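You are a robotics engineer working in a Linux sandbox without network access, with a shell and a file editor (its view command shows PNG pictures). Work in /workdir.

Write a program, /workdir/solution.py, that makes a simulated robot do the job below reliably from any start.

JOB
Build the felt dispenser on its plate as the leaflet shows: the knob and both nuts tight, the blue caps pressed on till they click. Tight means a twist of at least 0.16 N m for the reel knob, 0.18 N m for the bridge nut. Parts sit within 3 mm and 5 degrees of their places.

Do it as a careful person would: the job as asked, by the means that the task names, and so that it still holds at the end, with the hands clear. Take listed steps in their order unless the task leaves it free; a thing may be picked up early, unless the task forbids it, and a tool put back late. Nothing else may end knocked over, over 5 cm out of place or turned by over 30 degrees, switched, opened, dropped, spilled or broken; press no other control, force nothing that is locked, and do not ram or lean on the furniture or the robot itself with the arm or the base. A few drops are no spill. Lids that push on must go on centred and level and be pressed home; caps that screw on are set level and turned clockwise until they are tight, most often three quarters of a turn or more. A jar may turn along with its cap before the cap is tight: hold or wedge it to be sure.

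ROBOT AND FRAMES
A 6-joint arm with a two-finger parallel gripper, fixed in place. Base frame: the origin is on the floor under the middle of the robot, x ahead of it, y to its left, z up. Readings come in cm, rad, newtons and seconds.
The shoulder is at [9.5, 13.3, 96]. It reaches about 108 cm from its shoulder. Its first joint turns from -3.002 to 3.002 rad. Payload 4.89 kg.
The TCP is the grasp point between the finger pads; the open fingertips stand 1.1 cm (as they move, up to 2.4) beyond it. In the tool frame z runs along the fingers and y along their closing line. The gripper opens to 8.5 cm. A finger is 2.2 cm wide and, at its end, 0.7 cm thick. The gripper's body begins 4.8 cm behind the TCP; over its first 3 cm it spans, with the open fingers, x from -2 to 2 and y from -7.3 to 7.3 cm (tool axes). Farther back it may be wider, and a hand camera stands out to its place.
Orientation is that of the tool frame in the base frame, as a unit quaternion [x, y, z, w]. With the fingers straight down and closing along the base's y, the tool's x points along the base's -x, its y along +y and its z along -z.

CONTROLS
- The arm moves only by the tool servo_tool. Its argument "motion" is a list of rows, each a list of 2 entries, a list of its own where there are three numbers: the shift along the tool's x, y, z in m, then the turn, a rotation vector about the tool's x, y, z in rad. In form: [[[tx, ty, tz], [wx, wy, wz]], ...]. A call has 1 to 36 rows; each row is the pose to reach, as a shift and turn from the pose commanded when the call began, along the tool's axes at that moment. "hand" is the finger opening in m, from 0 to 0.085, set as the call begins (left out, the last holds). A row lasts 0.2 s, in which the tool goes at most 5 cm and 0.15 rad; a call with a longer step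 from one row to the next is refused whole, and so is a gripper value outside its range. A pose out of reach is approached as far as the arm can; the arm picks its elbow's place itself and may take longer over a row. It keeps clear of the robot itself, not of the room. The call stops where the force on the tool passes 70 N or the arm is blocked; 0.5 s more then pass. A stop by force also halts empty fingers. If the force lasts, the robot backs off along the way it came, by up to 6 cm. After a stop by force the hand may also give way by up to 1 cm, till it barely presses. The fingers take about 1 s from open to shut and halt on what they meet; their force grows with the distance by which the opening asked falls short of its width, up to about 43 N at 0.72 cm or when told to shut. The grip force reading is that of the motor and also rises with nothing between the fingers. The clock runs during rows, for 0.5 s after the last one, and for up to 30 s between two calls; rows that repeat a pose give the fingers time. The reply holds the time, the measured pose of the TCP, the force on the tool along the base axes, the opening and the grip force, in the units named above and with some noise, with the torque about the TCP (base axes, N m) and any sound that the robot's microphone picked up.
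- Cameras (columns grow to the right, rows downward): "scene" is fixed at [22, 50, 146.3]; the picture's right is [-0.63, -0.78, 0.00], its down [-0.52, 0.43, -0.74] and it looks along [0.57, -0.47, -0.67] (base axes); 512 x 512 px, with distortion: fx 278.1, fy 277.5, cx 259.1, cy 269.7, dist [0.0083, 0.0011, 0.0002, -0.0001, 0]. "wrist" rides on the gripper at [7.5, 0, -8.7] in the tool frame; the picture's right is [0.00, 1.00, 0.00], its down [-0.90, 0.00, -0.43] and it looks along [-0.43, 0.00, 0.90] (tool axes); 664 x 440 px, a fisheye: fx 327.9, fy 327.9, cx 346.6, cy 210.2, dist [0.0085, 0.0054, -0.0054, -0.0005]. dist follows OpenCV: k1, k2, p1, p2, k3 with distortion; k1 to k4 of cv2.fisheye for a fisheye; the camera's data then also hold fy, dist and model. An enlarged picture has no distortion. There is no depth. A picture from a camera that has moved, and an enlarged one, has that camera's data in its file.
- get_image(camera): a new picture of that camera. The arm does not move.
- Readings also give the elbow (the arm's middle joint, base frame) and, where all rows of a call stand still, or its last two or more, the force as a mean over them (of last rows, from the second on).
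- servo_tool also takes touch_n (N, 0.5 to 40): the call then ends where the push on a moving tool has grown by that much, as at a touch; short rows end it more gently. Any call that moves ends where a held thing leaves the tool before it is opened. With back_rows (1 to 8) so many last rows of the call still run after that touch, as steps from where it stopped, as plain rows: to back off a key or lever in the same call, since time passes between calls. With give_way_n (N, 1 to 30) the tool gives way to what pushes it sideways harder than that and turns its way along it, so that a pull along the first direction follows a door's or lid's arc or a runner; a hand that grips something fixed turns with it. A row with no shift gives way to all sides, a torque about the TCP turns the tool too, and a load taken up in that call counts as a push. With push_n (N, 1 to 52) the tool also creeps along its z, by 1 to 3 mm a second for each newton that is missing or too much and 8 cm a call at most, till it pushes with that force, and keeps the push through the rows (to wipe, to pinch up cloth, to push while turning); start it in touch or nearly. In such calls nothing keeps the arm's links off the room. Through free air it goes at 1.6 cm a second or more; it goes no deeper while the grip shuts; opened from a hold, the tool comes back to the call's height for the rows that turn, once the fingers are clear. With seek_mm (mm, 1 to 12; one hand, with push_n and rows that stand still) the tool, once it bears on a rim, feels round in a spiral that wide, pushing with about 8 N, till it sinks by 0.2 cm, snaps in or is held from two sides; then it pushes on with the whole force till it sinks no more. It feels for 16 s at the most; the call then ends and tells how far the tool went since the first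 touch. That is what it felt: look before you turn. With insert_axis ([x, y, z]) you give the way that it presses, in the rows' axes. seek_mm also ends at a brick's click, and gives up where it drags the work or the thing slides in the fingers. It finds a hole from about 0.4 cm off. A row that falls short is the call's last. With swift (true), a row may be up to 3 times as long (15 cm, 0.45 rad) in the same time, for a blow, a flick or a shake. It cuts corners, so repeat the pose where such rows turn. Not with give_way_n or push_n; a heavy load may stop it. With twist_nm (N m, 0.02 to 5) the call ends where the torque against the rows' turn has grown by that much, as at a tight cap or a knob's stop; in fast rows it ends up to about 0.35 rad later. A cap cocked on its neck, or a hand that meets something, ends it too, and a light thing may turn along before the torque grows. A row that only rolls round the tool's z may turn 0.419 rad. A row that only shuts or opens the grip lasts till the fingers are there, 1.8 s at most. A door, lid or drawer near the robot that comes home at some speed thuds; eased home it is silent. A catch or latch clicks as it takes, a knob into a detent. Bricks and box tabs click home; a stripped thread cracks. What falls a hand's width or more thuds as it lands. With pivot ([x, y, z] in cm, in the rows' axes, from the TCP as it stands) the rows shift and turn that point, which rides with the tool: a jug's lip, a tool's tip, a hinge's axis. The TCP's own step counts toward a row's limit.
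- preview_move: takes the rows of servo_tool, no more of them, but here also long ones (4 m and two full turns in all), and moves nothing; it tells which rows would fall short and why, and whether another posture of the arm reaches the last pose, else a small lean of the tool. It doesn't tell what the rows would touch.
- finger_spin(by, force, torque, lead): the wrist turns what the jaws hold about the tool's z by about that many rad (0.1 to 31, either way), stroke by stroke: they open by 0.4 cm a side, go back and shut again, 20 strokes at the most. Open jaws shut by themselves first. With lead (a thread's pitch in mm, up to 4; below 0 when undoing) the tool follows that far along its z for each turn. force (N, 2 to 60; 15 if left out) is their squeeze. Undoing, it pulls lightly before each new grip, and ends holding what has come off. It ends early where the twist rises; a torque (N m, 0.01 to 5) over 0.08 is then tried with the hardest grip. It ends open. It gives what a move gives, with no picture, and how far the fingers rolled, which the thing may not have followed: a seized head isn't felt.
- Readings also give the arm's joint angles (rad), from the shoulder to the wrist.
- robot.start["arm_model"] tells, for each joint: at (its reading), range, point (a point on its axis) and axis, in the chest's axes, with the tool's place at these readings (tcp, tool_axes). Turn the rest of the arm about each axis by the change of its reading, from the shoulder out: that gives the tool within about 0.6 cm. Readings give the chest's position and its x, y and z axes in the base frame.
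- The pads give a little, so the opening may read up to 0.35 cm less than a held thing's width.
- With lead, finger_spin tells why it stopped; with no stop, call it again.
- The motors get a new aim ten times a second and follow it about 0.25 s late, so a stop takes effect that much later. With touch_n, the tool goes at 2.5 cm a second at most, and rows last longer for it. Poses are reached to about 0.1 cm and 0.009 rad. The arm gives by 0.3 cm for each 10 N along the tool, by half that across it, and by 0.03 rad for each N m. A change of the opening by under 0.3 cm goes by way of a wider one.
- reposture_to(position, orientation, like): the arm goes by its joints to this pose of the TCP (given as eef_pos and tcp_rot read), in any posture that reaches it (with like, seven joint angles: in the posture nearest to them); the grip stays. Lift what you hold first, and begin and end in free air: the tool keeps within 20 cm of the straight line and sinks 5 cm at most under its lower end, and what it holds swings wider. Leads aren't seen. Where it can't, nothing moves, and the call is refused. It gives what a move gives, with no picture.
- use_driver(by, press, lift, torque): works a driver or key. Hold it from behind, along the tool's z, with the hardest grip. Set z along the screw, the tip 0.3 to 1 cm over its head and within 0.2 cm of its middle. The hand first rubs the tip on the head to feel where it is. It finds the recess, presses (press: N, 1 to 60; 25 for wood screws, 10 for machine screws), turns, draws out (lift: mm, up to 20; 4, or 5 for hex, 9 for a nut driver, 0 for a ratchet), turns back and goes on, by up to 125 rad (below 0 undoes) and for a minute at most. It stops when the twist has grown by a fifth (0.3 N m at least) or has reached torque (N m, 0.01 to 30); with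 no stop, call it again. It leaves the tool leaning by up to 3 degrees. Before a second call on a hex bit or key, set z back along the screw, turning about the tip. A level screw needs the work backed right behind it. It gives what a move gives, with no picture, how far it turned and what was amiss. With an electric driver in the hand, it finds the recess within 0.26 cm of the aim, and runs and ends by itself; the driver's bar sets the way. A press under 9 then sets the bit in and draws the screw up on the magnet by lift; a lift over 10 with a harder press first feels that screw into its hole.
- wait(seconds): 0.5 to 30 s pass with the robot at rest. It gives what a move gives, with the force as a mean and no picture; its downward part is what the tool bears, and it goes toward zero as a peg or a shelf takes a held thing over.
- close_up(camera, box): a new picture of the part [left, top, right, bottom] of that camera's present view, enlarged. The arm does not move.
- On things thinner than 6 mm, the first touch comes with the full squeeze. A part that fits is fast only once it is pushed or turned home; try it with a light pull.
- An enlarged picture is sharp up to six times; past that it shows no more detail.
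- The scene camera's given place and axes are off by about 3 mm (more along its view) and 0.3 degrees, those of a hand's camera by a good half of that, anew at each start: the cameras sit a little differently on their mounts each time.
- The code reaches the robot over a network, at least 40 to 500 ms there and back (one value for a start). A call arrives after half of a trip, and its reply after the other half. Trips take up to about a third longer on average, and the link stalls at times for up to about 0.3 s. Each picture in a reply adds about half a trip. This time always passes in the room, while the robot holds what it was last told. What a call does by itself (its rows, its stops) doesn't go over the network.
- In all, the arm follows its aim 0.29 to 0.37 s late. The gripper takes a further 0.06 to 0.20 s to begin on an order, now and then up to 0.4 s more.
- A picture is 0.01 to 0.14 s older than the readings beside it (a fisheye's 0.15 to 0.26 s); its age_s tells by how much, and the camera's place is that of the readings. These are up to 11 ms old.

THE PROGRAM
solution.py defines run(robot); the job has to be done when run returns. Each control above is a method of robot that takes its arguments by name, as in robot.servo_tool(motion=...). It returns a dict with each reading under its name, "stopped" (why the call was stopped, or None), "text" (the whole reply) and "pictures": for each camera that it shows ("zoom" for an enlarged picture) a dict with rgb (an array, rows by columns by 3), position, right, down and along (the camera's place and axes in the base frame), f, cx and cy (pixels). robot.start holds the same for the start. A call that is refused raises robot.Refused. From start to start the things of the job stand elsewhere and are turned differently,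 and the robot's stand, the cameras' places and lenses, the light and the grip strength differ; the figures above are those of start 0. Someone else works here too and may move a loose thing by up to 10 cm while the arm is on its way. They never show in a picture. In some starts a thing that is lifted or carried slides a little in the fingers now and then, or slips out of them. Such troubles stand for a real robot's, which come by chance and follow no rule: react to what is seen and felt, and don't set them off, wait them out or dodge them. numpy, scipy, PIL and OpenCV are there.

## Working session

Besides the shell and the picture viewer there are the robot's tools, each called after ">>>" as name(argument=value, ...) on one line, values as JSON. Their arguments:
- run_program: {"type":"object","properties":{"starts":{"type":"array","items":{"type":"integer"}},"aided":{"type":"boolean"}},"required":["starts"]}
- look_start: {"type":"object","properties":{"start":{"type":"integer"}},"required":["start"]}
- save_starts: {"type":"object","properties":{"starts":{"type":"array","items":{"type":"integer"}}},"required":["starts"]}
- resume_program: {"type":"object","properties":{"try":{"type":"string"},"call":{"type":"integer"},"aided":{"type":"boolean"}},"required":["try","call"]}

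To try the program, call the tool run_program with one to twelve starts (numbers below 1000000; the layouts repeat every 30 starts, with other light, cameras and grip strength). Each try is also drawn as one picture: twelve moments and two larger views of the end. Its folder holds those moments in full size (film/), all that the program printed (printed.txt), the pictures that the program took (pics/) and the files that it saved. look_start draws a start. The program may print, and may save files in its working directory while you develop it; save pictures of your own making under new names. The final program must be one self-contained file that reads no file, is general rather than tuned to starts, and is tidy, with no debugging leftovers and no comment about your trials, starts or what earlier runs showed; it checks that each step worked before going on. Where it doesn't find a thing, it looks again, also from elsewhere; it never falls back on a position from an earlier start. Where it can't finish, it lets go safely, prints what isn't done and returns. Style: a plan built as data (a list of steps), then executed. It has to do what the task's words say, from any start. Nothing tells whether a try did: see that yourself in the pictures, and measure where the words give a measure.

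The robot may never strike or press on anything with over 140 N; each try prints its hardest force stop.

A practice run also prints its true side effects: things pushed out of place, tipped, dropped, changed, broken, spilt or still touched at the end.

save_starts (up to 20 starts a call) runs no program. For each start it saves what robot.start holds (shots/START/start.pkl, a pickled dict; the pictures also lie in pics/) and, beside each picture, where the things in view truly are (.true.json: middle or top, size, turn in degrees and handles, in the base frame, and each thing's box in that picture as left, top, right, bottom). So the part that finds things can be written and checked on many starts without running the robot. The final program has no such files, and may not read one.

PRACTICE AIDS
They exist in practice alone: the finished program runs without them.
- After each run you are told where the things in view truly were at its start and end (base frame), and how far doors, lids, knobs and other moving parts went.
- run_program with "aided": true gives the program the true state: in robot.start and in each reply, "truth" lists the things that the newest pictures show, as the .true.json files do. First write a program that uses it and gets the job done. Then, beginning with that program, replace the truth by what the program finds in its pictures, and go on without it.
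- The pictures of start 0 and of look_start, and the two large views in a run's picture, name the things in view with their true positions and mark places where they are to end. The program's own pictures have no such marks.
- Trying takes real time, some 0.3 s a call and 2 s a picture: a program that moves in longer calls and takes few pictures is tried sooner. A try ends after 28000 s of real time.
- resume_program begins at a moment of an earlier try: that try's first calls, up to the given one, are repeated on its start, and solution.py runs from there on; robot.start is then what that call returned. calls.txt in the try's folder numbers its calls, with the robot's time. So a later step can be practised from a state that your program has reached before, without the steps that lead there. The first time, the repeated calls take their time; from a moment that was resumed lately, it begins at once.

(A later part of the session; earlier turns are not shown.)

```bash
cd /workdir && cat src/50_arm.py src/60_cell.py
```

```text
# --------------------------------------------------------------------------
# The arm. A heading is the level direction in which the hand camera looks.
# --------------------------------------------------------------------------

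FINGERS_DOWN = np.diag([-1.0, 1.0, -1.0])
CAMERA_ON_TOOL = Pose([7.5, 0, -8.7], Rotation.from_matrix(
    [[0, -0.9028, -0.43], [1, 0, 0], [0, -0.43, 0.9028]]).as_matrix())
CLEAR_ROW = 128


def tool_pose(position, heading, pitch=0.0):
    return Pose(position, rot_z(heading) @ rot_of([0, -pitch, 0]) @ FINGERS_DOWN)


def bearing(position):
    return float(np.arctan2(position[1], position[0]))


def heading_of(pose):
    """The tool's heading, counted the way the wrist reaches it."""
    centre = bearing(pose.p) - 0.2
    return centre + wrap(np.arctan2(-pose.R[0, 1], pose.R[1, 1]) - centre)


def between(start, end, step=4.2, turn=0.13):
    """Poses on the way from one to another; the wrist turns within its range."""
    h0, h1 = heading_of(start), heading_of(end)
    lean0 = rot_z(-h0) @ start.R
    lean = Rotation.from_matrix(rot_z(-h1) @ end.R @ lean0.T).as_rotvec()
    count = int(np.ceil(max(np.linalg.norm(end.p - start.p) / step,
                            np.hypot(h1 - h0, np.linalg.norm(lean)) / turn, 1e-6)))
    return [Pose(start.p + t * (end.p - start.p), rot_z(h0 + t * (h1 - h0)) @ rot_of(t * lean) @ lean0)
            for t in np.arange(1, count + 1) / count]


class Reach:
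    """How far the arm can stretch, from the robot's own model of it."""

    def __init__(self, start):
        model = start["arm_model"]
        base, shoulder, _, elbow, wrist, cross, flange = np.array(model["point"], float)
        side = np.array(model["axis"][1], float)

        def in_plane(v):
            return np.linalg.norm(v - (v @ side) * side)

        self.base = base + start["chest position"]
        self.length = in_plane(elbow - shoulder) + in_plane(wrist - elbow)
        self.aside = (cross - base) @ side
        along = np.array(model["tool_axes"][2], float)
        self.hand = (np.array(model["tcp"]) - cross) @ along
        self.link = np.linalg.norm(np.cross(flange - cross, along))

    def spare(self, pose):
        """How much further the upper arm and forearm could stretch at this pose."""
        along = pose.R[:, 2]
        cross = pose.p - self.hand * along - self.base
        turn = bearing(cross) - np.arcsin(min(self.aside / max(np.hypot(*cross[:2]), 1e-6), 1))
        side = np.array([-np.sin(turn), np.cos(turn), 0])
        wrist = cross - self.aside * side - self.link * unit(np.cross(along, side))
        return self.length - 1.2 - np.linalg.norm(wrist)

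    def limited(self, pose):
        """The pose, drawn in toward the robot as far as it has to be."""
        for _ in range(4):
            lack = -self.spare(pose)
            if lack > 0:
                pose = pose.shifted(-1.1 * lack * unit((pose.p - self.base) * [1, 1, 0]))
        return pose


class Arm:
    """The robot's controls, with poses in the base frame as the hand camera gives it."""

    def __init__(self, robot):
        self.robot = robot
        self.lens = robot.start["pictures"]["wrist"]
        self.reach = Reach(robot.start)
        self.mount = Pose([0, 0, 0])
        self.offset = np.zeros(3)
        self.twist = np.eye(3)
        self.note(robot.start)
        self.align(self.lens)

    def note(self, reply):
        self.reply = reply
        self.reading = Pose(reply["eef_pos"], Rotation.from_quat(reply["tcp_rot"]).as_matrix())
        self.opening = float(reply["opening"])
        self.force = np.array(reply["wrist_force"], float)
        return reply

    @property
    def tcp(self):
        return Pose(self.reading.p + self.offset, self.twist @ self.reading.R)

    def align(self, picture):
        """Ties the pose readings to the hand camera's place."""
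        tcp = View(picture).given * CAMERA_ON_TOOL.inv()
        self.offset = tcp.p - self.reading.p
        self.twist = tcp.R @ self.reading.R.T

    def follow(self, poses, **options):
        """Runs through poses, one a row; stops at the first call that is stopped."""
        base = self.tcp
        for first in range(0, len(poses), 36):
            steps = [base.inv() * pose for pose in poses[first:first + 36]]
            rows = [[(step.p / 100).tolist(), Rotation.from_matrix(step.R).as_rotvec().tolist()]
                    for step in steps]
            if self.note(self.robot.servo_tool(motion=rows, **options))["stopped"]:
                break
            base = base * steps[-1]
        return self.reply

    def move(self, *goals, step=4.2, rest=2, opening=None, **options):
        poses = [self.tcp]
        for goal in goals:
            poses += [self.reach.limited(pose) for pose in between(poses[-1], goal, step)]
        if opening is not None:
            options["hand"] = float(np.clip(opening, 0, 8.5)) / 100
        return self.follow(poses[1:] + poses[-1:] * rest, **options)

    def wide_view(self):
        picture = self.robot.get_image(camera="wrist")["pictures"]["wrist"]
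        self.align(picture)
        return View(picture, self.mount)

    def close_view(self, point, radius):
        """An enlarged picture of a ball of that radius around a point."""
        camera = self.tcp * CAMERA_ON_TOOL
        lens = View(self.lens)
        height, width = lens.rgb.shape[:2]
        half = np.clip(lens.f * np.arctan2(radius, np.linalg.norm(point - camera.p)), 55, height // 2 - 1)
        u, v = np.clip(lens.project(point, camera), half, [width - half, height - half])
        box = [int(u - half), int(v - half), int(u + half), int(v + half)]
        picture = self.robot.close_up(camera="wrist", box=box)["pictures"]["zoom"]
        self.align(picture)
        return View(picture, self.mount)

    def viewpoint(self, point, distance, heading, pitch=0.0):
        """The tool's pose that sees a point clear of the fingers; it leans if the point is far."""
        ray = unit(np.array([0, np.tan((CLEAR_ROW - self.lens["cy"]) / self.lens["f"]), 1]))
        for extra in np.arange(0, 0.7, 0.05):
            facing = heading + min(extra / 0.15, 1) * wrap(bearing(point) - heading)
            camera = tool_pose([0, 0, 0], facing, pitch + extra) * CAMERA_ON_TOOL
            pose = tool_pose(point - distance * (camera.R @ ray) - camera.p, facing, pitch + extra)
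            if self.reach.spare(pose) > 0:
                break
        return pose

    def set_fingers(self, opening):
        return self.follow([self.tcp], hand=float(np.clip(opening, 0, 8.5)) / 100)

    def home_in(self, goal, tolerance=0.05, tries=3):
        """Moves to a pose and corrects what the arm misses it by."""
        for _ in range(tries):
            miss = goal.inv() * self.tcp
            if np.linalg.norm(miss([0, 0, 3.0])[:2]) < tolerance and abs(miss.p[2]) < 2 * tolerance:
                break
            self.move(goal, rest=1)
# --------------------------------------------------------------------------
# The work cell: what stands where, and how the hand gets about
# --------------------------------------------------------------------------

class Unfinished(Exception):
    """The job cannot be carried on."""


SURVEY_STATIONS = [(-42, -3), (-42, 20), (-14, 20), (14, 20), (42, 20), (42, -3), (14, -3), (-14, -3)]
# Looks at the plate: place along it, distance, heading against the bench's, pitch.
PLATE_LOOKS = [(0, 42, 0, 0), (-6, 20, 0, 0), (-2, 28, -1.3, 0.3), (8, 22, -1.3, 0),
               (6, 22, 0, 0.4), (3, 28, 1.3, 0.3), (4, 24, 2.1, 0)]


class Cell:
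    def __init__(self, arm):
        self.arm = arm
        self.plate = None
        self.fixed = np.zeros((0, 3))
        self.loose = []
        self.built = []

    @property
    def level(self):
        return self.plate.p[2] - PLATE_ABOVE_BENCH

    def explore(self):
        """Finds the plate, the leaflet and the parts, and calibrates the hand camera."""
        arm = self.arm
        self.plate = self.find_plate_roughly()
        self.heading = wrap(self.plate.yaw + np.pi / 2)
        self.frame = self.plate.shifted([0, 0, -PLATE_ABOVE_BENCH])
        pictures = [self.view_bench(self.frame([*at, 0]), 45, 19).picture for at in SURVEY_STATIONS]
        self.bench = BenchMap([View(picture) for picture in pictures], self.frame)
        leaflet = self.bench.leaflet()
        DBG("leaflet", leaflet and self.frame.inv()(leaflet.p).round(1), leaflet and round(wrap(leaflet.yaw - self.frame.yaw), 2))
        self.leaflet = leaflet_points(leaflet) if leaflet else np.zeros((0, 3))
        self.fixed = np.vstack([roof(plate_solids(self.plate)), self.leaflet])
        self.measure_plate()
        self.fixed = np.vstack([roof(plate_solids(self.plate)), self.leaflet])
        for picture in pictures:
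            self.take_in(View(picture, arm.mount), forget=False)
        DBG("loose", [(s.kind.name, round(s.score, 2)) for s in self.loose])

    def find_plate_roughly(self):
        """Tries the scene camera, then the hand camera from several places."""
        arm = self.arm
        view = View(arm.robot.start["pictures"]["scene"])
        middle = find_bench(view)
        facing = bearing(arm.tcp.p if middle is None else middle)
        for turn in (None, 0.0, 0.5, -0.5, 1.0, -1.0):
            if turn is not None:
                point = rot_z(facing + turn) @ [65, 0, BENCH_HEIGHT_GUESS]
                self.travel(arm.viewpoint(point, 50, facing + turn), opening=8.5)
                view = arm.wide_view()
                middle = find_bench(view)
            plate = None if middle is None else find_plate(view, middle)
            if plate:
                return plate if plate.R[:2, 1] @ plate.p[:2] > 0 else plate.nudged([0, 0, 0, 0, 0, np.pi])
        raise Unfinished("the plate was not found")

    def measure_plate(self):
        arm, pictures = self.arm, []
        for along, distance, turn, pitch in PLATE_LOOKS:
            point = self.frame([along, 0, PLATE_ABOVE_BENCH + 1.5])
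            self.travel(arm.viewpoint(point, distance, self.heading + turn, pitch))
            pictures.append(arm.close_view(point, 0.45 * distance).picture)
            if len(pictures) == 1:
                rough = find_plate(View(pictures[0]), self.plate.p) or self.plate
                fits = [fit_plate(pictures, rough.nudged([0, 0, 0, 0, 0, flip]), arm.mount,
                                  (0.8, 0.4, 0.2, 0.1), False) for flip in (0, np.pi)]
                self.plate = max(fits, key=lambda fit: fit[2])[0]
        self.plate, arm.mount, share = fit_plate(pictures, self.plate, arm.mount, (0.2, 0.1, 0.05, 0.03), True)
        DBG("plate", self.plate.p.round(3), round(self.plate.yaw, 4), arm.mount.p.round(3), Rotation.from_matrix(arm.mount.R).as_rotvec().round(4), round(share, 2))
        if share < 0.55:
            raise Unfinished("the plate's posts could not be made out")

    def obstacles(self, without=None):
        things = [thing for thing in self.loose + self.built if thing is not without]
        return np.vstack([self.fixed, roof([t.pose(solid) for t in things for solid in t.kind.solids])])

    def travel(self, goal, load=None, opening=None):
        """Goes up as far as needed, across, and down to a pose; `load` is (kind, pose in the hand)."""
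        arm, start = self.arm, self.arm.tcp
        boxes = np.vstack([hand_boxes(arm.opening), hand_boxes(arm.opening if opening is None else opening)])
        if load:
            shape = load[1](np.vstack(load[0].solids))
            boxes = np.vstack([boxes, (shape[:, 0].min(), shape[:, 0].max(), 0,
                                       abs(shape[:, 1]).max(), shape[:, 2].max())])
        points = self.obstacles()
        floor = (self.level if self.plate else BENCH_HEIGHT_GUESS) + 6.5 + boxes[:, 4].max()
        if not len(points):
            floor += 26
        for height in floor + np.arange(0, 40, 1.5):
            a, b = (Pose([*pose.p[:2], max(pose.p[2], height)], pose.R) for pose in (start, goal))
            if all(clearance(arm.reach.limited(pose), boxes, points) > 1.5 for pose in [a] + between(a, b, 2.0)):
                break
        stops = [pose for pose, end in ((a, start), (b, goal)) if pose.p[2] > end.p[2] + 0.05]
        if opening is not None and opening > arm.opening + 0.2 and a in stops:
            arm.move(stops.pop(0), rest=0)
        return arm.move(*stops, goal, opening=opening)

    def view_bench(self, point, distance, radius):
        self.travel(self.arm.viewpoint(point, distance, self.heading), opening=8.5)
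        return self.arm.close_view(point, radius)

    def hidden_in(self, view):
        """Solids that hide the bench in a picture of the hand camera."""
        return (plate_solids(self.plate) + hand_solids(view.given * CAMERA_ON_TOOL.inv(), 8.5)
                + [thing.pose(solid) for thing in self.built for solid in thing.kind.solids])

    def wanted(self):
        done = [thing.kind for thing in self.built]
        return [kind for kind in KINDS if done.count(kind) < sum(step.kind is kind for step in PLAN)]

    def take_in(self, view, forget=True):
        """Brings the list of loose parts up to date with a picture; gives those that it shows."""
        colour = bench_colour(view)
        if colour is None:
            return []
        hidden = self.hidden_in(view)
        colours = Colours(view, colour, hidden)
        found = []
        for kind in self.wanted():
            for seen in colours.find(kind, self.level):
                if seen.score > 0.25 and self.bench.depth_inside(seen.pose.p) > 0:
                    pose, share = fit_part([view], kind, seen.pose, upright_freedom(kind, 0.3),
                                           (0.15, 0.07, 0.04), hidden)
                    if share > 0.62:
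                        found.append(Sighting(kind, pose, share * seen.score**0.25))
        found = distinct(found)
        if forget:
            def in_sight(thing):
                uv = view.project(thing.pose(np.vstack(thing.kind.solids)))
                return view.inside(uv, 8).all() and sample(colours.known, uv).mean() > 0.8
            kept = [old for old in self.loose if not in_sight(old) and not any(overlap(old, new) for new in found)]
            self.loose = found + kept
        else:
            self.loose = distinct(self.loose + found)
        return found


def upright_freedom(kind, shift):
    return [shift, shift, 0, 0, 0, 0.3 * (kind.period > 0)]


def overlap(a, b):
    reach = max(min(thing.kind.radius, 2.0 if thing.kind.period > 2 else 9) for thing in (a, b))
    return np.linalg.norm(a.pose.p[:2] - b.pose.p[:2]) < reach + 0.5


def distinct(sightings):
    """Of sightings that claim the same spot, the best."""
    kept = []
    for sighting in sorted(sightings, key=lambda s: -s.score):
        if not any(overlap(sighting, other) for other in kept):
            kept.append(sighting)
    return kept
```

```bash
cd /workdir && cat src/70_job.py dev/dbg.py dev/mk.sh dev/lib.py
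```

```text
# --------------------------------------------------------------------------
# The plan, and the work
# --------------------------------------------------------------------------

# place: on the plate; seat: height of the part's foot there; entry: height at which it meets
# its post; turn: its direction on the plate; finish: what makes it fast.
Step = namedtuple("Step", "panel kind place seat entry turn finish torque", defaults=(None, None, None))


def onto(panel, kind, post, seat, **more):
    return Step(panel, kind, POSTS[post].at, seat, more.pop("entry", POSTS[post].height), **more)


PLAN = [
    onto(2, RATCHET, "spindle", 0.0),
    onto(3, PAWL, "pawl pin", 0.0, turn=np.radians(162.8)),
    onto(4, FLANGE, "spindle", 2.0),
    onto(5, FELT, "spindle", 2.3),
    onto(6, FLANGE, "spindle", 4.6),
    onto(7, KNOB, "spindle", 7.2, finish="screw", torque=0.26),
    onto(8, PINCH, "front axle", 1.9),
    onto(8, KNURLED, "rear axle", 1.9),
    onto(9, SPACER, "rear stud", 0.0),
    onto(9, SPACER, "front stud", 0.0),
    Step(10, BAR, (5.5, 0.0), 5.0, POSTS["rear stud"].height, turn=np.pi / 2),
    onto(11, NUT, "rear stud", 6.2, finish="screw", torque=0.28),
    onto(11, NUT, "front stud", 6.2, finish="screw", torque=0.28),
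    onto(12, GUIDE, "rear guide axle", 1.9),
    onto(12, GUIDE, "right guide axle", 1.9),
    onto(13, CAP, "rear guide axle", 5.0, finish="press"),
    onto(13, CAP, "right guide axle", 5.0, finish="press"),
]

WRIST_RANGE = 2.6
FINGER_GAP = 1.4


def grip_pose(thing, heading, pitch=0.0, along=0.0):
    """The tool's pose for taking hold of an upright part."""
    kind = thing.kind
    pad = thing.pose([along, 0, kind.tips + 0.6 + 0.6 * abs(pitch)])
    return tool_pose(pad, heading, pitch).nudged([0, 0, 0.6 - tip_reach(kind.width), 0, 0, 0])


def headings_around(point):
    return bearing(point) - 0.2 + np.linspace(-WRIST_RANGE, WRIST_RANGE, 53)


def in_wrist_range(pose):
    return abs(heading_of(pose) - bearing(pose.p) + 0.2) <= WRIST_RANGE + 1e-6


class Builder:
    def __init__(self, robot):
        self.robot = robot
        self.arm = Arm(robot)
        self.cell = Cell(self.arm)
        self.held = None

    def seat_of(self, step):
        return self.cell.plate * Pose([*step.place, step.seat], rot_z(step.turn or 0.0))

    # ---- finding and taking a part

    def find(self, kind):
        """A fresh sighting of a loose part of this kind."""
        cell = self.cell
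        for _ in range(3):
            known = sorted((s for s in cell.loose if s.kind is kind), key=lambda s: -s.score)
            for old in known:
                view = cell.view_bench(old.pose([0, 0, 1]), 32, 12.5)
                seen = [s for s in cell.take_in(view) if s.kind is kind]
                if seen:
                    return min(seen, key=lambda s: np.linalg.norm(s.pose.p - old.pose.p))
            DBG("lost", kind.name)
            for at in SURVEY_STATIONS:
                if any(s.kind is kind for s in cell.take_in(cell.view_bench(cell.frame([*at, 0]), 45, 19))):
                    break
        raise Unfinished(f"no {kind.name} was found")

    def placings(self, step, grip):
        """Tool poses that seat a part held so (its pose in the tool frame)."""
        seat = self.seat_of(step)
        if step.turn is None:
            turns = np.radians(np.arange(0, 360, 5))
        else:
            turns = np.arange(0, 2 * np.pi - 0.1, step.kind.period)
        poses = [seat.nudged([0, 0, 0, 0, 0, turn]) * grip.inv() for turn in turns]
        return [pose for pose in poses if in_wrist_range(pose)]

    def best_placing(self, step, grip, points):
        boxes = np.vstack([hand_boxes(step.kind.width + gap) for gap in (0, FINGER_GAP)])
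        boxes = boxes[boxes[:, 2] > 0] if step.kind is RATCHET else boxes
        rated = [(min(clearance(pose, boxes, points), 0.5)
                  - 0.1 * abs(wrap(heading_of(pose) - self.cell.heading)), pose)
                 for pose in self.placings(step, grip)]
        return max(rated, key=lambda r: r[0], default=(-9, None))

    def plan_grip(self, step, thing):
        """(heading, pitch, place along the part) of the best grip; upright and central if it can be."""
        kind, reach = thing.kind, self.arm.reach
        points = self.cell.obstacles(without=thing)
        boxes = np.vstack([hand_boxes(kind.width + gap) for gap in (0, FINGER_GAP)])
        if kind in (BAR, KNOB):
            headings = thing.pose.yaw + np.arange(0, 2 * np.pi - 0.1, kind.period)
        else:
            headings = headings_around(thing.pose.p)
        best = (-9, None)
        for pitch in (0, 0.12, 0.2, 0.28, 0.36, 0.44, 0.52, 0.6):
            for along in (0, -3, 3, -5.5, 5.5) if kind is BAR else (0,):
                for heading in headings:
                    pose = grip_pose(thing, heading, pitch, along)
                    if not in_wrist_range(pose) or reach.spare(pose.shifted([0, 0, 4])) < 0:
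                        continue
                    room = min(clearance(pose.shifted([0, 0, up]), boxes, points) for up in (0, 2))
                    rating = (min(room, 1.0) - 0.05 * abs(wrap(heading - bearing(pose.p)))
                              - 0.5 * (pitch > 0 or along != 0) - 0.5 * pitch - 0.02 * abs(along) - 2 * (room < 0.15))
                    if kind is PAWL and not pitch:
                        rating += 0.3 * np.cos(wrap(thing.pose.yaw - heading - np.pi)) - 0.3
                        if rating > best[0]:
                            rating += self.best_placing(step, pose.inv() * thing.pose, points)[0] - 0.5
                    if rating > best[0]:
                        best = (rating, (heading, pitch, along))
            if best[0] > 0.45 - 0.5 * pitch:
                break
        DBG("grip", kind.name, self.cell.frame.inv()(thing.pose.p)[:2].round(1), round(best[0], 2), np.round(best[1], 2))
        return best[1]

    def take(self, step, thing, grip):
        """Takes hold of a part; False if it is no longer there."""
        arm, cell, kind = self.arm, self.cell, thing.kind
        cell.travel(arm.reach.limited(grip_pose(thing, *grip).shifted([0, 0, kind.height - kind.tips + 3.5])),
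                    opening=kind.width + FINGER_GAP)
        view = arm.close_view(thing.pose([0, 0, kind.height / 2]), kind.radius + 1.2)
        pose, share = fit_part([view], kind, thing.pose, upright_freedom(kind, 0.3),
                               hidden=hand_solids(arm.tcp, arm.opening))
        DBG(" near", (pose.p - thing.pose.p)[:2].round(2), round(share, 2))
        if share < 0.5:
            return False
        heading = grip[0] + wrap(pose.yaw - thing.pose.yaw)
        goal = grip_pose(Sighting(kind, pose, share), heading, *grip[1:])
        arm.move(goal.shifted([0, 0, kind.height - kind.tips + 0.6]), rest=0)
        if arm.move(goal, step=0.6, rest=1, touch_n=8)["stopped"]:
            DBG(" touched", arm.reply["stopped"], (arm.tcp.p - goal.p).round(2))
            arm.move(goal.shifted([0, 0, 6]))
            return False
        arm.home_in(goal)
        arm.set_fingers(0)
        held = arm.tcp.inv() * pose
        DBG(" closed", arm.opening, arm.reply["gripper_force"], held.p.round(2), arm.force)
        if abs(arm.opening - kind.width + 0.1) > 0.45:
            arm.set_fingers(kind.width + FINGER_GAP)
            arm.move(goal.shifted([0, 0, 6]))
            return False
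        held.p[1] = 0
        cell.loose = [other for other in cell.loose if other is not thing]
        self.held = (kind, held)
        self.look_at_held()
        return True

    def look_at_held(self):
        arm, (kind, held) = self.arm, self.held
        view = arm.close_view((arm.tcp * held)([0, 0, kind.height / 2]), min(kind.radius, 4.5) + 1.0)
        hidden = hand_solids(arm.tcp, arm.opening + 0.1)
        spin = 0.3 * (kind.period > 0)
        KEEP("held", kind.name, view.picture, held.p, held.R, arm.opening, arm.mount.p, arm.mount.R)
        for name, freedom in (("xy", [0.3, 0.3, 0, 0, 0, spin]), ("all", [0.3, 0.3, 0.3, 0.05, 0.05, spin])):
            pose, share = fit_part([view], kind, arm.tcp * held, freedom, hidden=hidden)
            seen = arm.tcp.inv() * pose
            DBG("   held", name, (seen.p - held.p).round(2), np.degrees(Rotation.from_matrix(seen.R @ held.R.T).as_rotvec()).round(1), round(share, 2), arm.opening)
            if name == "xy":
                result = seen
        return result

    # ---- putting it down or in its place

    def set_aside(self):
        """Stands the held part on a free spot of the bench, well within reach."""
        arm, cell, (kind, held) = self.arm, self.cell, self.held
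        now = arm.tcp * held
        points = cell.obstacles()
        tree = cKDTree(points[:, :2])
        spots = cell.bench.points[::4, ::4].reshape(-1, 3) * [1, 1, 0] + [0, 0, cell.level]
        room = np.minimum(tree.query(spots[:, :2])[0], [cell.bench.depth_inside(p) for p in spots])
        away = np.hypot(*(spots - arm.reach.base)[:, :2].T)
        rating = (np.minimum(room - kind.radius, 5) - 0.04 * np.linalg.norm(spots - now.p, axis=1)
                  - 9 * ((away < 45) | (away > 82)))
        boxes = hand_boxes(kind.width + FINGER_GAP)
        for spot in spots[np.argsort(-rating)[:40]]:
            pose = Pose(spot, rot_z(now.yaw + bearing(spot) - bearing(now.p)))
            goal = pose * held.inv()
            if clearance(goal, boxes, points) > 1.0:
                break
        cell.travel(goal.shifted([0, 0, 1.2]), self.held)
        arm.move(goal.shifted([0, 0, -0.3]), step=0.25, rest=0, touch_n=4)
        arm.set_fingers(kind.width + FINGER_GAP)
        arm.move(arm.tcp.shifted([0, 0, kind.height + 2]), rest=0)
        cell.loose.append(Sighting(kind, pose, 2.0))
        self.held = None

    def fetch(self, step):
        for _ in range(6):
            thing = self.find(step.kind)
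            grip = self.plan_grip(step, thing)
            if grip and self.take(step, thing, grip):
                if not any(grip[1:]):
                    return
                self.set_aside()
        raise Unfinished(f"the {step.kind.name} could not be picked up")

    def install(self, step):
        arm, cell, kind = self.arm, self.cell, step.kind
        rating, goal = self.best_placing(step, self.held[1], cell.obstacles())
        above = [0, 0, step.entry - step.seat + 0.6]
        cell.travel(goal.shifted(above), self.held)
        held = self.look_at_held()
        seat = self.seat_of(step)
        turn = wrap((arm.tcp * held).yaw - seat.yaw, kind.period) if step.turn is not None else 0.0
        goal = Pose(goal.p, rot_z(-turn) @ goal.R)
        goal = goal.shifted(seat.p - (goal * held).p)
        arm.home_in(goal.shifted(above))
        DBG(" hover", round(rating, 2), round(heading_of(goal) - cell.heading, 2), (arm.tcp.p - goal.p - above).round(2))
        arm.move(goal.shifted([0, 0, -0.15]), step=0.35, rest=0, touch_n=8)
        DBG(" down", (arm.tcp.p - goal.p).round(2), arm.force, arm.reply["stopped"])
        if step.finish == "screw":
            for _ in range(3):
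                arm.note(self.robot.finger_spin(by=30, torque=step.torque, lead=1.25, force=15))
                DBG(" spin", (arm.tcp.p - goal.p).round(2), TEXT(arm.reply))
                if arm.reply["stopped"]:
                    break
        if step.finish == "press":
            for force in (20, 35):
                arm.follow([arm.tcp] * 8, push_n=force)
                DBG(" press", (arm.tcp.p - goal.p).round(2), arm.force, TEXT(arm.reply))
        arm.set_fingers(kind.width + FINGER_GAP)
        self.held = None
        arm.move(arm.tcp.shifted([0, 0, kind.height - kind.tips + 3.5]))
        view = arm.close_view(seat([0, 0, kind.height / 2]), min(kind.radius, 5) + 1.2)
        pose, share = fit_part([view], kind, seat, [0.03, 0.03, 0.4, 0, 0, 0.3 * (kind.period > 0)],
                               (0.25, 0.12, 0.06, 0.03), hand_solids(arm.tcp, arm.opening))
        DBG(" check", (seat.inv() * pose).p.round(2), round(np.degrees(pose.yaw - seat.yaw), 1), round(share, 2))
        cell.built.append(Sighting(kind, seat, 1.0))


def run(robot):
    builder = Builder(robot)
    builder.cell.explore()
    for step in PLAN:
        builder.fetch(step)
        builder.install(step)
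    builder.arm.move(builder.arm.tcp.shifted([0, 0, 10]))


import pickle as _pk, time as _tm, traceback as _tb
_KEPT=[]; _LOG=open('dbg.txt','w'); _R=[None,0]
def DBG(*a): print(f'[{_R[1]}]',*a,file=_LOG,flush=True)
def KEEP(*a): _KEPT.append(a)
def TEXT(r):
    skip=('time','eef_pos','tcp_rot','wrist_force','opening','gripper_force','joint angles','elbow','joints allow','chest')
    return str(r['stopped'])+' | '+' | '.join(l for l in r['text'].split('\n') if not l.startswith(skip))
class _Spy:
    def __init__(s,r): s._r=r; s.start=r.start; s.Refused=r.Refused
    def __getattr__(s,n):
        f=getattr(s._r,n)
        def g(**k):
            r=f(**k); _R[1]+=1
            t=TEXT(r)
            if n in('servo_tool',) and (r['stopped'] or t.count('|')>1): DBG('      ~',n,{a:b for a,b in k.items() if a!='motion'},t)
            return r
        return g
_run=run
def run(robot):
    t=_tm.process_time()
    try: _run(_Spy(robot))
    except Exception: DBG(_tb.format_exc()); raise
    finally:
        DBG('cpu',round(_tm.process_time()-t)); _pk.dump(_KEPT,open('kept.pkl','wb'))
#!/bin/bash
cat /workdir/src/*.py "$@" > /workdir/solution.py
python3 -m py_compile /workdir/solution.py
import glob,numpy as np,cv2,pickle
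from scipy.spatial.transform import Rotation
from scipy import ndimage
from collections import namedtuple
for _f in sorted(glob.glob('/workdir/src/*.py')): exec(compile(open(_f).read(),_f,'exec'))
def overlay(view,pts,col=(255,0,255),img=None,s=1):
    im=(cv2.resize(view.rgb,None,fx=s,fy=s,interpolation=cv2.INTER_CUBIC) if img is None else img)
    for u,v in view.project(pts):
        if abs(u)<3000 and abs(v)<3000: cv2.circle(im,(int(((u+.5)*s-.5)*16),int(((v+.5)*s-.5)*16)),12,col,-1,cv2.LINE_AA,4)
    return im
def save(ims,cols,name='/workdir/pics/a.png',flip=False):
    h=max(i.shape[0] for i in ims); w=max(i.shape[1] for i in ims); rows=-(-len(ims)//cols)
    W=np.zeros((rows*h,cols*w,3),np.uint8)
    for k,i in enumerate(ims):
        if flip: i=i[::-1,::-1]
        W[k//cols*h:k//cols*h+i.shape[0],k%cols*w:k%cols*w+i.shape[1]]=i
    cv2.imwrite(name,W[...,::-1])
```

```bash
cd /workdir && ls runs runs/011_start2 | head -50; grep -v '~ servo' runs/011_start2/dbg.txt | cut -c1-330
```

```text
runs:
003_start0
004_start0
005_start0
006_start0
007_start0
007_start1
007_start13
007_start2
007_start3
007_start5
008_start0
011_start2

runs/011_start2:
calls.txt
dbg.txt
film
film.png
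kept.pkl
pics
printed.txt
solution.py
[16] leaflet [-0. 26.  0.] 0.21
[30] plate [53.991  4.927 76.965] -1.5723 [-0.115  0.176 -0.178] [-0.0007 -0.0011  0.003 ] 0.9
[30] loose [('axle cap', 0.97), ('felt reel', 0.95), ('reel flange', 0.93), ('guide roller', 0.93), ('bridge bar', 0.93), ('pinch roller', 0.92), ('knurled roller', 0.91), ('spacer', 0.9), ('reel flange', 0.89), ('bridge nut', 0.89), ('pawl', 0.88), ('bridge nut', 0.87), ('axle cap', 0.85), ('guide roller', 0.78), ('spacer', 0.7
[32] grip ratchet wheel [-28.1 -13.3] 1.0 [0.67 0.   0.  ]
[34]  near [-0.02 -0.05] 0.0
[37] grip ratchet wheel [-22.2 -12. ] 1.0 [0.57 0.   0.  ]
[39]  near [ 0.04 -0.02] 0.89
[43]  closed 2.57 35.3 [-0.04  0.01  3.38] [-0.8 -0.5  1.2]
[44]    held xy [ 0.01 -0.02  0.  ] [-0.  0. -0.] 0.88 2.57
[44]    held all [-0.03 -0.01  0.05] [-0.3 -0.1 -0. ] 0.91 2.57
[46]    held xy [ 0.   -0.03  0.  ] [ 0. -0.  0.] 0.82 2.57
[46]    held all [-0.05 -0.02  0.07] [-0.  -0.3  0. ] 0.87 2.57
[49]  hover 0.5 -0.01 [ 0.    0.08 -0.  ]
[50]  down [-0.03  0.02  0.06] [-0.3  0.2 -2.7] stopped in row 26: the force on the tool changed by as much as was asked; the commanded pose now lies on the row's line, as far along as the tool got
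[53]  check [-0.01 -0.02 -0.02] -0.0 0.78
[56] grip pawl [-28.5  10.3] 0.73 [0.37 0.   0.  ]
[58]  near [-0.04 -0.02] 0.94
[64]  closed 1.8 36.1 [ 0.01 -0.02  3.52] [-0.6  0.3 -0.7]
[65]    held xy [-0.02 -0.04 -0.  ] [ 0.  -0.   0.2] 0.87 1.8
[65]    held all [-0.07 -0.03  0.09] [-0.3  0.2 -0. ] 0.88 1.8
[67]    held xy [-0.01 -0.04 -0.  ] [ 0.  -0.   0.1] 0.88 1.8
[67]    held all [-0.11 -0.06  0.1 ] [ 0.3 -0.5  0.3] 0.9 1.8
[70]  hover 0.25 -1.42 [ 0.09  0.1  -0.04]
[71]  down [-0.07 -0.07  0.03] [0.3 0.4 1.4] None
[74]  check [-0.09  0.04 -0.  ] 0.0 0.9
[77] grip reel flange [-22.7  -1.2] 1.0 [0.47 0.   0.  ]
[79]  near [-0.   -0.01] 0.98
[83]  closed 2.34 35.1 [0.03 0.02 3.22] [-1.1 -0.3 -0.2]
[84]    held xy [ 0.03 -0.04  0.  ] [ 0. -0. -0.] 0.89 2.34
[84]    held all [ 0.   -0.04  0.04] [ 0.1 -0.2  0. ] 0.92 2.34
[86]    held xy [ 0.03 -0.04  0.  ] [-0. -0. -0.] 0.85 2.34
[86]    held all [-0.   -0.04  0.05] [-0.  -0.2 -0. ] 0.91 2.34
[87]  hover 0.49 -0.03 [ 0.    0.02 -0.05]
[88]  down [-0.07  0.03  0.01] [ 0.6 -0.3  1. ] stopped in row 20: the force on the tool changed by as much as was asked; the commanded pose now lies on the row's line, as far along as the tool got
[91]  check [-0.02  0.01 -0.03] -0.0 0.85
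[94] grip felt reel [-37.3  19.6] 1.0 [0.5 0.  0. ]
[96]  near [-0.01 -0.01] 0.84
[102]  closed 5.81 34.9 [ 0.05 -0.05  2.36] [-0.4 -0.5  0.3]
[103]    held xy [-0.14 -0.03 -0.  ] [-0.  0. -0.] 0.77 5.81
[103]    held all [-0.14 -0.03  0.01] [ 0.   0.2 -0. ] 0.82 5.81
[105]    held xy [-0.14 -0.03 -0.  ] [-0.  0. -0.] 0.82 5.81
[105]    held all [-0.14 -0.03  0.02] [-0.1  0.1 -0. ] 0.91 5.81
[107]  hover 0.46 0.01 [ 0.03 -0.03  0.06]
[108]  down [-0.04 -0.2   2.17] [ 0.3 -0.3  1.9] stopped in row 15: the force on the tool changed by as much as was asked; the commanded pose now lies on the row's line, as far along as the tool got
[111]  check [-0.05 -0.01 -0.07] -0.0 0.93
[113] grip reel flange [-37.6   2.1] 1.0 [0.63 0.   0.  ]
[115]  near [-0.1  -0.14] 0.97
[119]  closed 2.37 35.6 [0.04 0.01 3.31] [-0.3  0.4 -0.3]
[120]    held xy [ 0.01 -0.03 -0.  ] [-0. -0. -0.] 0.87 2.37
[120]    held all [-0.02 -0.03  0.04] [-0.1 -0.3 -0. ] 0.91 2.37
[122]    held xy [-0.   -0.04 -0.  ] [ 0. -0. -0.] 0.77 2.37
[122]    held all [-0.06 -0.04  0.09] [-0.1 -0.3 -0. ] 0.94 2.37
[125]  hover 0.5 -0.03 [0.01 0.01 0.07]
[126]  down [0.15 0.04 2.59] [-0.9  1.3 -0.3] stopped in row 7: the force on the tool changed by as much as was asked; the commanded pose now lies on the row's line, as far along as the tool got
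[129]  check [ 0.01 -0.   -0.11] -0.0 0.92
[131] grip reel knob [-21.2  10.5] 0.98 [0.86 0.   0.  ]
[133]  near [0.04 0.03] 0.65
[139]  closed 3.21 35.2 [0.02 0.06 3.66] [-0.4 -0.5 -0.5]
[140]    held xy [-0.02 -0.03 -0.  ] [-0.   0.   0.8] 0.59 3.21
[140]    held all [0.   0.01 0.01] [-1.   0.5 -1.4] 0.61 3.21
[142]    held xy [-0.01 -0.03 -0.  ] [-0.   0.   0.8] 0.51 3.21
[142]    held all [-0.25 -0.06  0.26] [ 1.3 -0.6  0.6] 0.63 3.21
[144]  hover 0.5 0.03 [-0.02  0.01  0.03]
[145]  down [ 0.02 -0.05  0.77] [ 0.  -0.6  0.6] stopped in row 5: the force on the tool changed by as much as was asked; the commanded pose now lies on the row's line, as far along as the tool got
[146]  spin [ 0.03 -0.01  0.48] None | mean force: [0.11, -0.24, 0.11] | ft_torque: [-0.01, 0.01, 0.04] | fingers rolled: 18.326 | strokes: 7
[147]  spin [-0.12 -0.08  0.24] None | mean force: [0.11, 0.06, -0.33] | ft_torque: [-0.01, 0.0, -0.02] | fingers rolled: 15.708 | strokes: 6
[148]  spin [-0.06 -0.04  0.21] the twist at the wrist rose to the torque asked for | mean force: [0.28, -0.01, 0.1] | ft_torque: [0.04, 0.02, -0.01] | fingers rolled: 3.543 | strokes: 4 | stopped: the twist at the wrist rose to the torque asked for
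[151]  check [ 0.01 -0.04  0.06] -0.5 0.57
[153] grip pinch roller [25.2 17.2] 1.0 [-0.29  0.    0.  ]
[155]  near [-0.03 -0.01] 0.8
[159]  closed 2.96 35.7 [ 0.   -0.06  3.33] [0.1 0.5 0.2]
[160]    held xy [ 0.01 -0.04 -0.  ] [0. 0. 0.] 0.8 2.96
[160]    held all [-0.02 -0.04  0.06] [0.1 0.4 0. ] 0.87 2.96
[162]    held xy [ 0.01 -0.04 -0.  ] [-0. -0. -0.] 0.82 2.96
[162]    held all [-0.03 -0.03  0.07] [-0.1  0.3  0. ] 0.89 2.96
[165]  hover 0.5 0.01 [ 0.01 -0.02 -0.02]
[166]  down [ 0.02  0.02 -0.02] [-0.8  0.   4.3] None
[169]  check [-0.02  0.03 -0.09] 0.0 0.89
[171] grip knurled roller [23.4  0.9] 1.0 [-0.33  0.    0.  ]
[173]  near [-0.   -0.03] 0.9
[178]  closed 2.96 35.7 [0.02 0.   3.31] [ 0.   0.1 -0.4]
[179]    held xy [-0.02 -0.04 -0.  ] [ 0. -0.  0.] 0.91 2.96
[179]    held all [-0.04 -0.05  0.01] [ 0.2 -0.2 -0. ] 0.94 2.96
[181]    held xy [-0.03 -0.04 -0.  ] [ 0. -0. -0.] 0.81 2.96
[181]    held all [-0.07 -0.04  0.02] [-0.  -0.5 -0. ] 0.93 2.96
[182]  hover 0.5 -0.03 [ 0.   -0.02  0.02]
[183]  down [-0.04 -0.04  0.  ] [0.6 2.7 4.2] None
[186]  check [ 0.05 -0.02 -0.03] -0.0 0.78
[188] grip spacer [42.  -1.6] 0.99 [-0.82  0.    0.  ]
[190]  near [-0.01 -0.04] 0.61
[195]  closed 1.75 35.8 [-0.   -0.    5.22] [ 0.1 -0.2  0.3]
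[196]    held xy [ 0.03 -0.01 -0.  ] [ 0. -0.  0.] 0.59 1.75
[196]    held all [-0.07 -0.02  0.07] [ 0.2 -0.6  0. ] 0.73 1.75
[198]    held xy [ 0.04 -0.02 -0.  ] [-0.  0.  0.] 0.5 1.75
[198]    held all [-0.07 -0.02  0.07] [ 0.  -0.5  0. ] 0.7 1.75
[199]  hover 0.36 -0.0 [ 0.03 -0.01  0.05]
[200]  down [-0.04  0.03  0.04] [ 0.  -2.5  2.6] None
[203]  check [-0.04  0.02 -0.1 ] -0.0 0.81
[206] grip spacer [35.3 -0.8] 1.0 [-0.52  0.    0.  ]
[208]  near [ 0.03 -0.01] 0.61
[212]  closed 1.82 35.8 [0.02 0.   5.22] [-0.7  0.   0.5]
[213]    held xy [-0.02 -0.01  0.  ] [-0. -0.  0.] 0.63 1.82
[213]    held all [-0.07 -0.01  0.05] [-0.  -0.2  0. ] 0.65 1.82
[215]    held xy [-0.18 -0.01 -0.  ] [ 0.  0. -0.] 0.52 1.82
[215]    held all [-0.07 -0.02 -0.24] [ 0.1 -0.6  0. ] 0.71 1.82
[216]  hover 0.35 0.03 [-0.02  0.03  0.07]
[217]  down [ 0.14 -0.01  0.08] [ 4.  -4.4  1.1] None
[220]  check [ 0.03 -0.   -0.13] -0.0 0.72
[223] grip bridge bar [12.7 13.5] 0.39 [0.88 0.   3.  ]
[225]  near [-0.02  0.  ] 0.97
[231]  closed 2.4 35.4 [3.07 0.03 2.64] [ 0.3 -0.2 -1.5]
[232]    held xy [ 0.03 -0.02  0.  ] [0.  0.  0.1] 0.89 2.4
[232]    held all [ 0.01 -0.01  0.04] [-0.2  0.3  0.1] 0.99 2.4
[239] grip bridge bar [35.  28.1] 0.95 [0.63 0.   0.  ]
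[241]  near [ 0.02 -0.01] 0.94
[247]  closed 2.39 35.7 [-0.02  0.11  2.71] [-0.5  0.3  0.1]
[248]    held xy [ 0.01 -0.04 -0.  ] [-0.  -0.   0.1] 1.0 2.39
[248]    held all [ 0.02 -0.05 -0.01] [0.2 0.1 0.1] 0.99 2.39
[250]    held xy [ 0.01 -0.04 -0.  ] [-0.  -0.   0.1] 0.98 2.39
[250]    held all [-0.03 -0.03  0.06] [-0.2 -0.1  0.1] 1.0 2.39
[253]  hover 0.42 0.04 [-0.01 -0.1  -0.04]
[254]  down [ 0.02 -0.11  1.21] [-0.5  0.7 -0.4] stopped in row 7: the force on the tool changed by as much as was asked; the commanded pose now lies on the row's line, as far along as the tool got
[257]  check [-0.05 -0.02  0.34] -0.0 0.36
[259] grip bridge nut [31.  -4.8] 1.0 [-0.49  0.    0.  ]
[261]  near [0.02 0.01] 0.78
[266]  closed 2.61 35.3 [0.04 0.02 3.06] [-0.4 -0.7  0.2]
[267]    held xy [ 0.01 -0.04 -0.  ] [-0. -0.  0.] 0.82 2.61
[267]    held all [-0.03 -0.03  0.03] [-0.1 -0.6 -0. ] 0.87 2.61
[269]    held xy [ 0.01 -0.04 -0.  ] [-0. -0.  0.] 0.88 2.61
[269]    held all [-0.01 -0.03  0.01] [-0.1 -0.4 -0. ] 0.9 2.61
[272]  hover 0.5 -0.03 [-0.12 -0.05  0.03]
[273]  down [ 0.06 -0.07  1.18] [-0.9 -0.1  0.8] stopped in row 5: the force on the tool changed by as much as was asked; the commanded pose now lies on the row's line, as far along as the tool got
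[274]  spin [ 0.   -0.21  1.33] None | mean force: [0.1, 0.11, 0.1] | ft_torque: [0.0, 0.0, -0.02] | fingers rolled: 18.5 | strokes: 7
[275]  spin [-0.05 -0.18  1.47] None | mean force: [-0.02, 0.03, -0.03] | ft_torque: [0.01, -0.02, 0.02] | fingers rolled: 15.708 | strokes: 6
[276]  spin [-0.07 -0.19  1.5 ] None | mean force: [-0.05, 0.21, 0.1] | ft_torque: [0.01, 0.04, -0.01] | fingers rolled: 15.708 | strokes: 6
[279]  check [ 0.08  0.04 -0.42] -0.0 0.31
[281] grip bridge nut [46.1 -2. ] 1.0 [-0.68  0.    0.  ]
[283]  near [ 0.   -0.04] 0.81
[288]  closed 2.6 35.3 [0.01 0.03 2.98] [ 0.1  0.9 -0.1]
[289]    held xy [ 0.01 -0.04 -0.  ] [-0. -0. -0.] 0.88 2.6
[289]    held all [-0.02 -0.03  0.01] [-0.2 -0.5 -0. ] 0.91 2.6
[291]    held xy [ 0.01 -0.04 -0.  ] [-0. -0. -0.] 0.89 2.6
[291]    held all [ 0.   -0.02 -0.  ] [-0.5 -0.3 -0. ] 0.92 2.6
[294]  hover 0.5 -0.03 [-0.01  0.09  0.01]
[295]  down [-0.11  0.01  1.16] [-0.5 -0.4  0.1] stopped in row 4: the force on the tool changed by as much as was asked; the commanded pose now lies on the row's line, as far along as the tool got
[296]  spin [-0.14 -0.09  1.34] None | mean force: [-0.04, 0.06, -0.02] | ft_torque: [-0.01, 0.03, -0.04] | fingers rolled: 18.675 | strokes: 7
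[297]  spin [-0.04 -0.01  1.58] None | mean force: [-0.17, -0.05, -0.23] | ft_torque: [0.01, -0.02, 0.03] | fingers rolled: 15.708 | strokes: 6
[298]  spin [-0.1   0.02  1.66] None | mean force: [-0.14, 0.02, 0.15] | ft_torque: [0.02, 0.0, 0.01] | fingers rolled: 15.708 | strokes: 6
[301]  check [ 0.04 -0.04  0.15] 0.0 0.28
[303] grip guide roller [35.1 13.6] 1.0 [-0.43  0.    0.  ]
[305]  near [-0.02 -0.03] 0.78
[311]  closed 3.04 35.9 [ 0.01 -0.13  3.31] [-0.1 -0.1 -0.5]
[312]    held xy [ 0.01 -0.03  0.  ] [ 0.  0. -0.] 0.87 3.04
[312]    held all [-0.04 -0.03  0.05] [-0.  -0.2  0. ] 0.91 3.04
[314]    held xy [ 0.   -0.03  0.  ] [-0. -0.  0.] 0.76 3.04
[314]    held all [-0.05 -0.03  0.06] [-0.  -0.1  0. ] 0.96 3.04
[315]  hover 0.42 -0.75 [-0.02  0.03  0.06]
[316]  down [-0.04 -0.04  0.04] [-1.1  1.4  6.3] None
[319]  check [ 0.06 -0.02 -0.07] -0.0 0.77
[321] grip guide roller [  3.7 -13.5] 1.0 [0.04 0.   0.  ]
[323]  near [-0.   -0.01] 0.68
[327]  closed 3.03 35.3 [-0.05 -0.01  3.33] [-0.3  0.2  0. ]
[328]    held xy [-0.   -0.03  0.  ] [0. 0. 0.] 0.77 3.03
[328]    held all [-0.04 -0.03  0.06] [0.1 0.2 0. ] 0.85 3.03
[330]    held xy [-0.01 -0.03  0.  ] [ 0. -0.  0.] 0.83 3.03
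[330]    held all [-0.04 -0.03  0.07] [0.1 0.1 0. ] 0.95 3.03
[333]  hover 0.45 -0.01 [ 0.06 -0.03 -0.04]
[334]  down [ 0.08 -0.03  0.03] [-0.4  0.5  0.8] None
[337]  check [ 0.03  0.09 -0.09] 0.0 0.82
[339] grip axle cap [23.6 -5.4] 1.0 [-0.37  0.    0.  ]
[341]  near [ 0.03 -0.02] 0.84
[347]  closed 1.78 36.0 [-0.03  0.    2.88] [0.1 0.6 0.4]
[348]    held xy [-0.01 -0.04 -0.  ] [ 0. -0. -0.] 0.82 1.78
[348]    held all [-0.12 -0.03  0.1 ] [ 0.  -1.2 -0. ] 0.96 1.78
[350]    held xy [-0.01 -0.03 -0.  ] [0. 0. 0.] 0.75 1.78
[350]    held all [-0.14 -0.04  0.12] [ 0.2 -1.4 -0. ] 0.99 1.78
[353]  hover 0.3 0.01 [-0.02 -0.09 -0.01]
[354]  down [ 0.04 -0.03  0.08] [-0.8  0.2  2.5] None
[355]  press [ 0.02  0.   -0.06] [-8.6  0.  18.1] None | mean force: [-8.02, 0.45, 17.6] | ft_torque: [0.01, 0.22, -0.02] | heard: snap
[356]  press [ 0.18 -0.02 -0.57] [-8.6  1.2 34.5] None | mean force: [-7.54, 1.15, 29.99] | ft_torque: [0.0, 0.23, 0.07]
[359]  check [ 0.04  0.05 -0.1 ] 0.0 0.95
[362] grip axle cap [40.5 -9.3] 1.0 [-0.68  0.    0.  ]
[364]  near [-0.01 -0.01] 0.78
[370]  closed 1.82 35.8 [-0.02 -0.    2.8 ] [ 0.6 -1.1 -0.1]
[371]    held xy [-0.01 -0.03 -0.  ] [-0. -0. -0.] 0.76 1.82
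[371]    held all [-0.14 -0.03  0.13] [-0.  -1.4  0. ] 0.97 1.82
[373]    held xy [-0.01 -0.04 -0.  ] [0. 0. 0.] 0.79 1.82
[373]    held all [-0.15 -0.03  0.14] [-0.1 -1.5 -0. ] 0.96 1.82
[376]  hover 0.3 -0.04 [0.09 0.02 0.01]
[377]  down [0.02 0.03 0.08] [ 0.4 -0.6  1.3] stopped in row 5: the force on the tool changed by as much as was asked; the commanded pose now lies on the row's line, as far along as the tool got
[378]  press [ 0.05  0.02 -0.05] [-3.6 -1.5 17.6] None | mean force: [-3.29, -1.53, 17.12] | ft_torque: [-0.03, 0.09, 0.01] | heard: snap
[379]  press [ 0.09 -0.   -0.51] [-4.7  1.7 35.9] None | mean force: [-4.9, 0.44, 30.53] | ft_torque: [0.12, 0.17, -0.01]
[382]  check [ 0.06  0.07 -0.12] 0.0 0.92
[383] cpu 18
```

```bash
cd /workdir && grep '~ servo' runs/011_start2/dbg.txt | sed -n '20,24p' | cut -c1-500; grep '~ servo' runs/011_start2/dbg.txt | grep -i touch | head -5 | cut -c1-600; head -5 runs/011_start2/calls.txt | cut -c1-200; cat dev/mont.py
```

```text
[43]       ~ servo_tool {'hand': 0.0} None | mean force: [-0.1, 0.19, 0.08] | ft_torque: [-0.01, -0.01, 0.0]
[45]       ~ servo_tool {} None | mean force: [0.39, -0.43, -2.09] | ft_torque: [0.02, 0.02, -0.02]
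[50]       ~ servo_tool {'touch_n': 8} stopped in row 26: the force on the tool changed by as much as was asked; the commanded pose now lies on the row's line, as far along as the tool got | ft_torque: [0.01, 0.0, 0.0] | stopped in row 26: the force on the tool changed by as much as was asked; the commanded pose now lies on the row's line, as far along as the tool got
[51]       ~ servo_tool {'hand': 0.04} None | mean force: [-0.33, -0.05, 0.01] | ft_torque: [0.01, 0.01, 0.0]
[52]       ~ servo_tool {} None | mean force: [-0.15, 0.22, 0.01] | ft_torque: [0.01, 0.0, -0.01]
[50]       ~ servo_tool {'touch_n': 8} stopped in row 26: the force on the tool changed by as much as was asked; the commanded pose now lies on the row's line, as far along as the tool got | ft_torque: [0.01, 0.0, 0.0] | stopped in row 26: the force on the tool changed by as much as was asked; the commanded pose now lies on the row's line, as far along as the tool got
[88]       ~ servo_tool {'touch_n': 8} stopped in row 20: the force on the tool changed by as much as was asked; the commanded pose now lies on the row's line, as far along as the tool got | ft_torque: [0.01, -0.01, -0.02] | stopped in row 20: the force on the tool changed by as much as was asked; the commanded pose now lies on the row's line, as far along as the tool got
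[108]       ~ servo_tool {'touch_n': 8} stopped in row 15: the force on the tool changed by as much as was asked; the commanded pose now lies on the row's line, as far along as the tool got | ft_torque: [0.01, 0.01, -0.01] | stopped in row 15: the force on the tool changed by as much as was asked; the commanded pose now lies on the row's line, as far along as the tool got
[126]       ~ servo_tool {'touch_n': 8} stopped in row 7: the force on the tool changed by as much as was asked; the commanded pose now lies on the row's line, as far along as the tool got | ft_torque: [-0.03, 0.03, 0.02] | stopped in row 7: the force on the tool changed by as much as was asked; the commanded pose now lies on the row's line, as far along as the tool got
[145]       ~ servo_tool {'touch_n': 8} stopped in row 5: the force on the tool changed by as much as was asked; the commanded pose now lies on the row's line, as far along as the tool got | ft_torque: [-0.1, 0.06, -0.01] | stopped in row 5: the force on the tool changed by as much as was asked; the commanded pose now lies on the row's line, as far along as the tool got
1 5.3 s servo_tool
2 5.5 s close_up
3 7.8 s servo_tool
4 7.9 s close_up
5 10.4 s servo_tool
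import sys
from PIL import Image
# mont.py out cols size [rot] files...
out=sys.argv[1]; cols=int(sys.argv[2]); sz=int(sys.argv[3]); fs=sys.argv[4:]
rot=False
if fs[0]=='rot': rot=True; fs=fs[1:]
ims=[Image.open(f).convert('RGB') for f in fs]
ims=[m.resize((sz,int(m.height*sz/m.width)),Image.LANCZOS) for m in ims]
if rot: ims=[m.rotate(180) for m in ims]
h=max(m.height for m in ims); rows=(len(ims)+cols-1)//cols
W=Image.new('RGB',(cols*sz,rows*h))
for i,m in enumerate(ims): W.paste(m,((i%cols)*sz,(i//cols)*h))
W.save(out)
```

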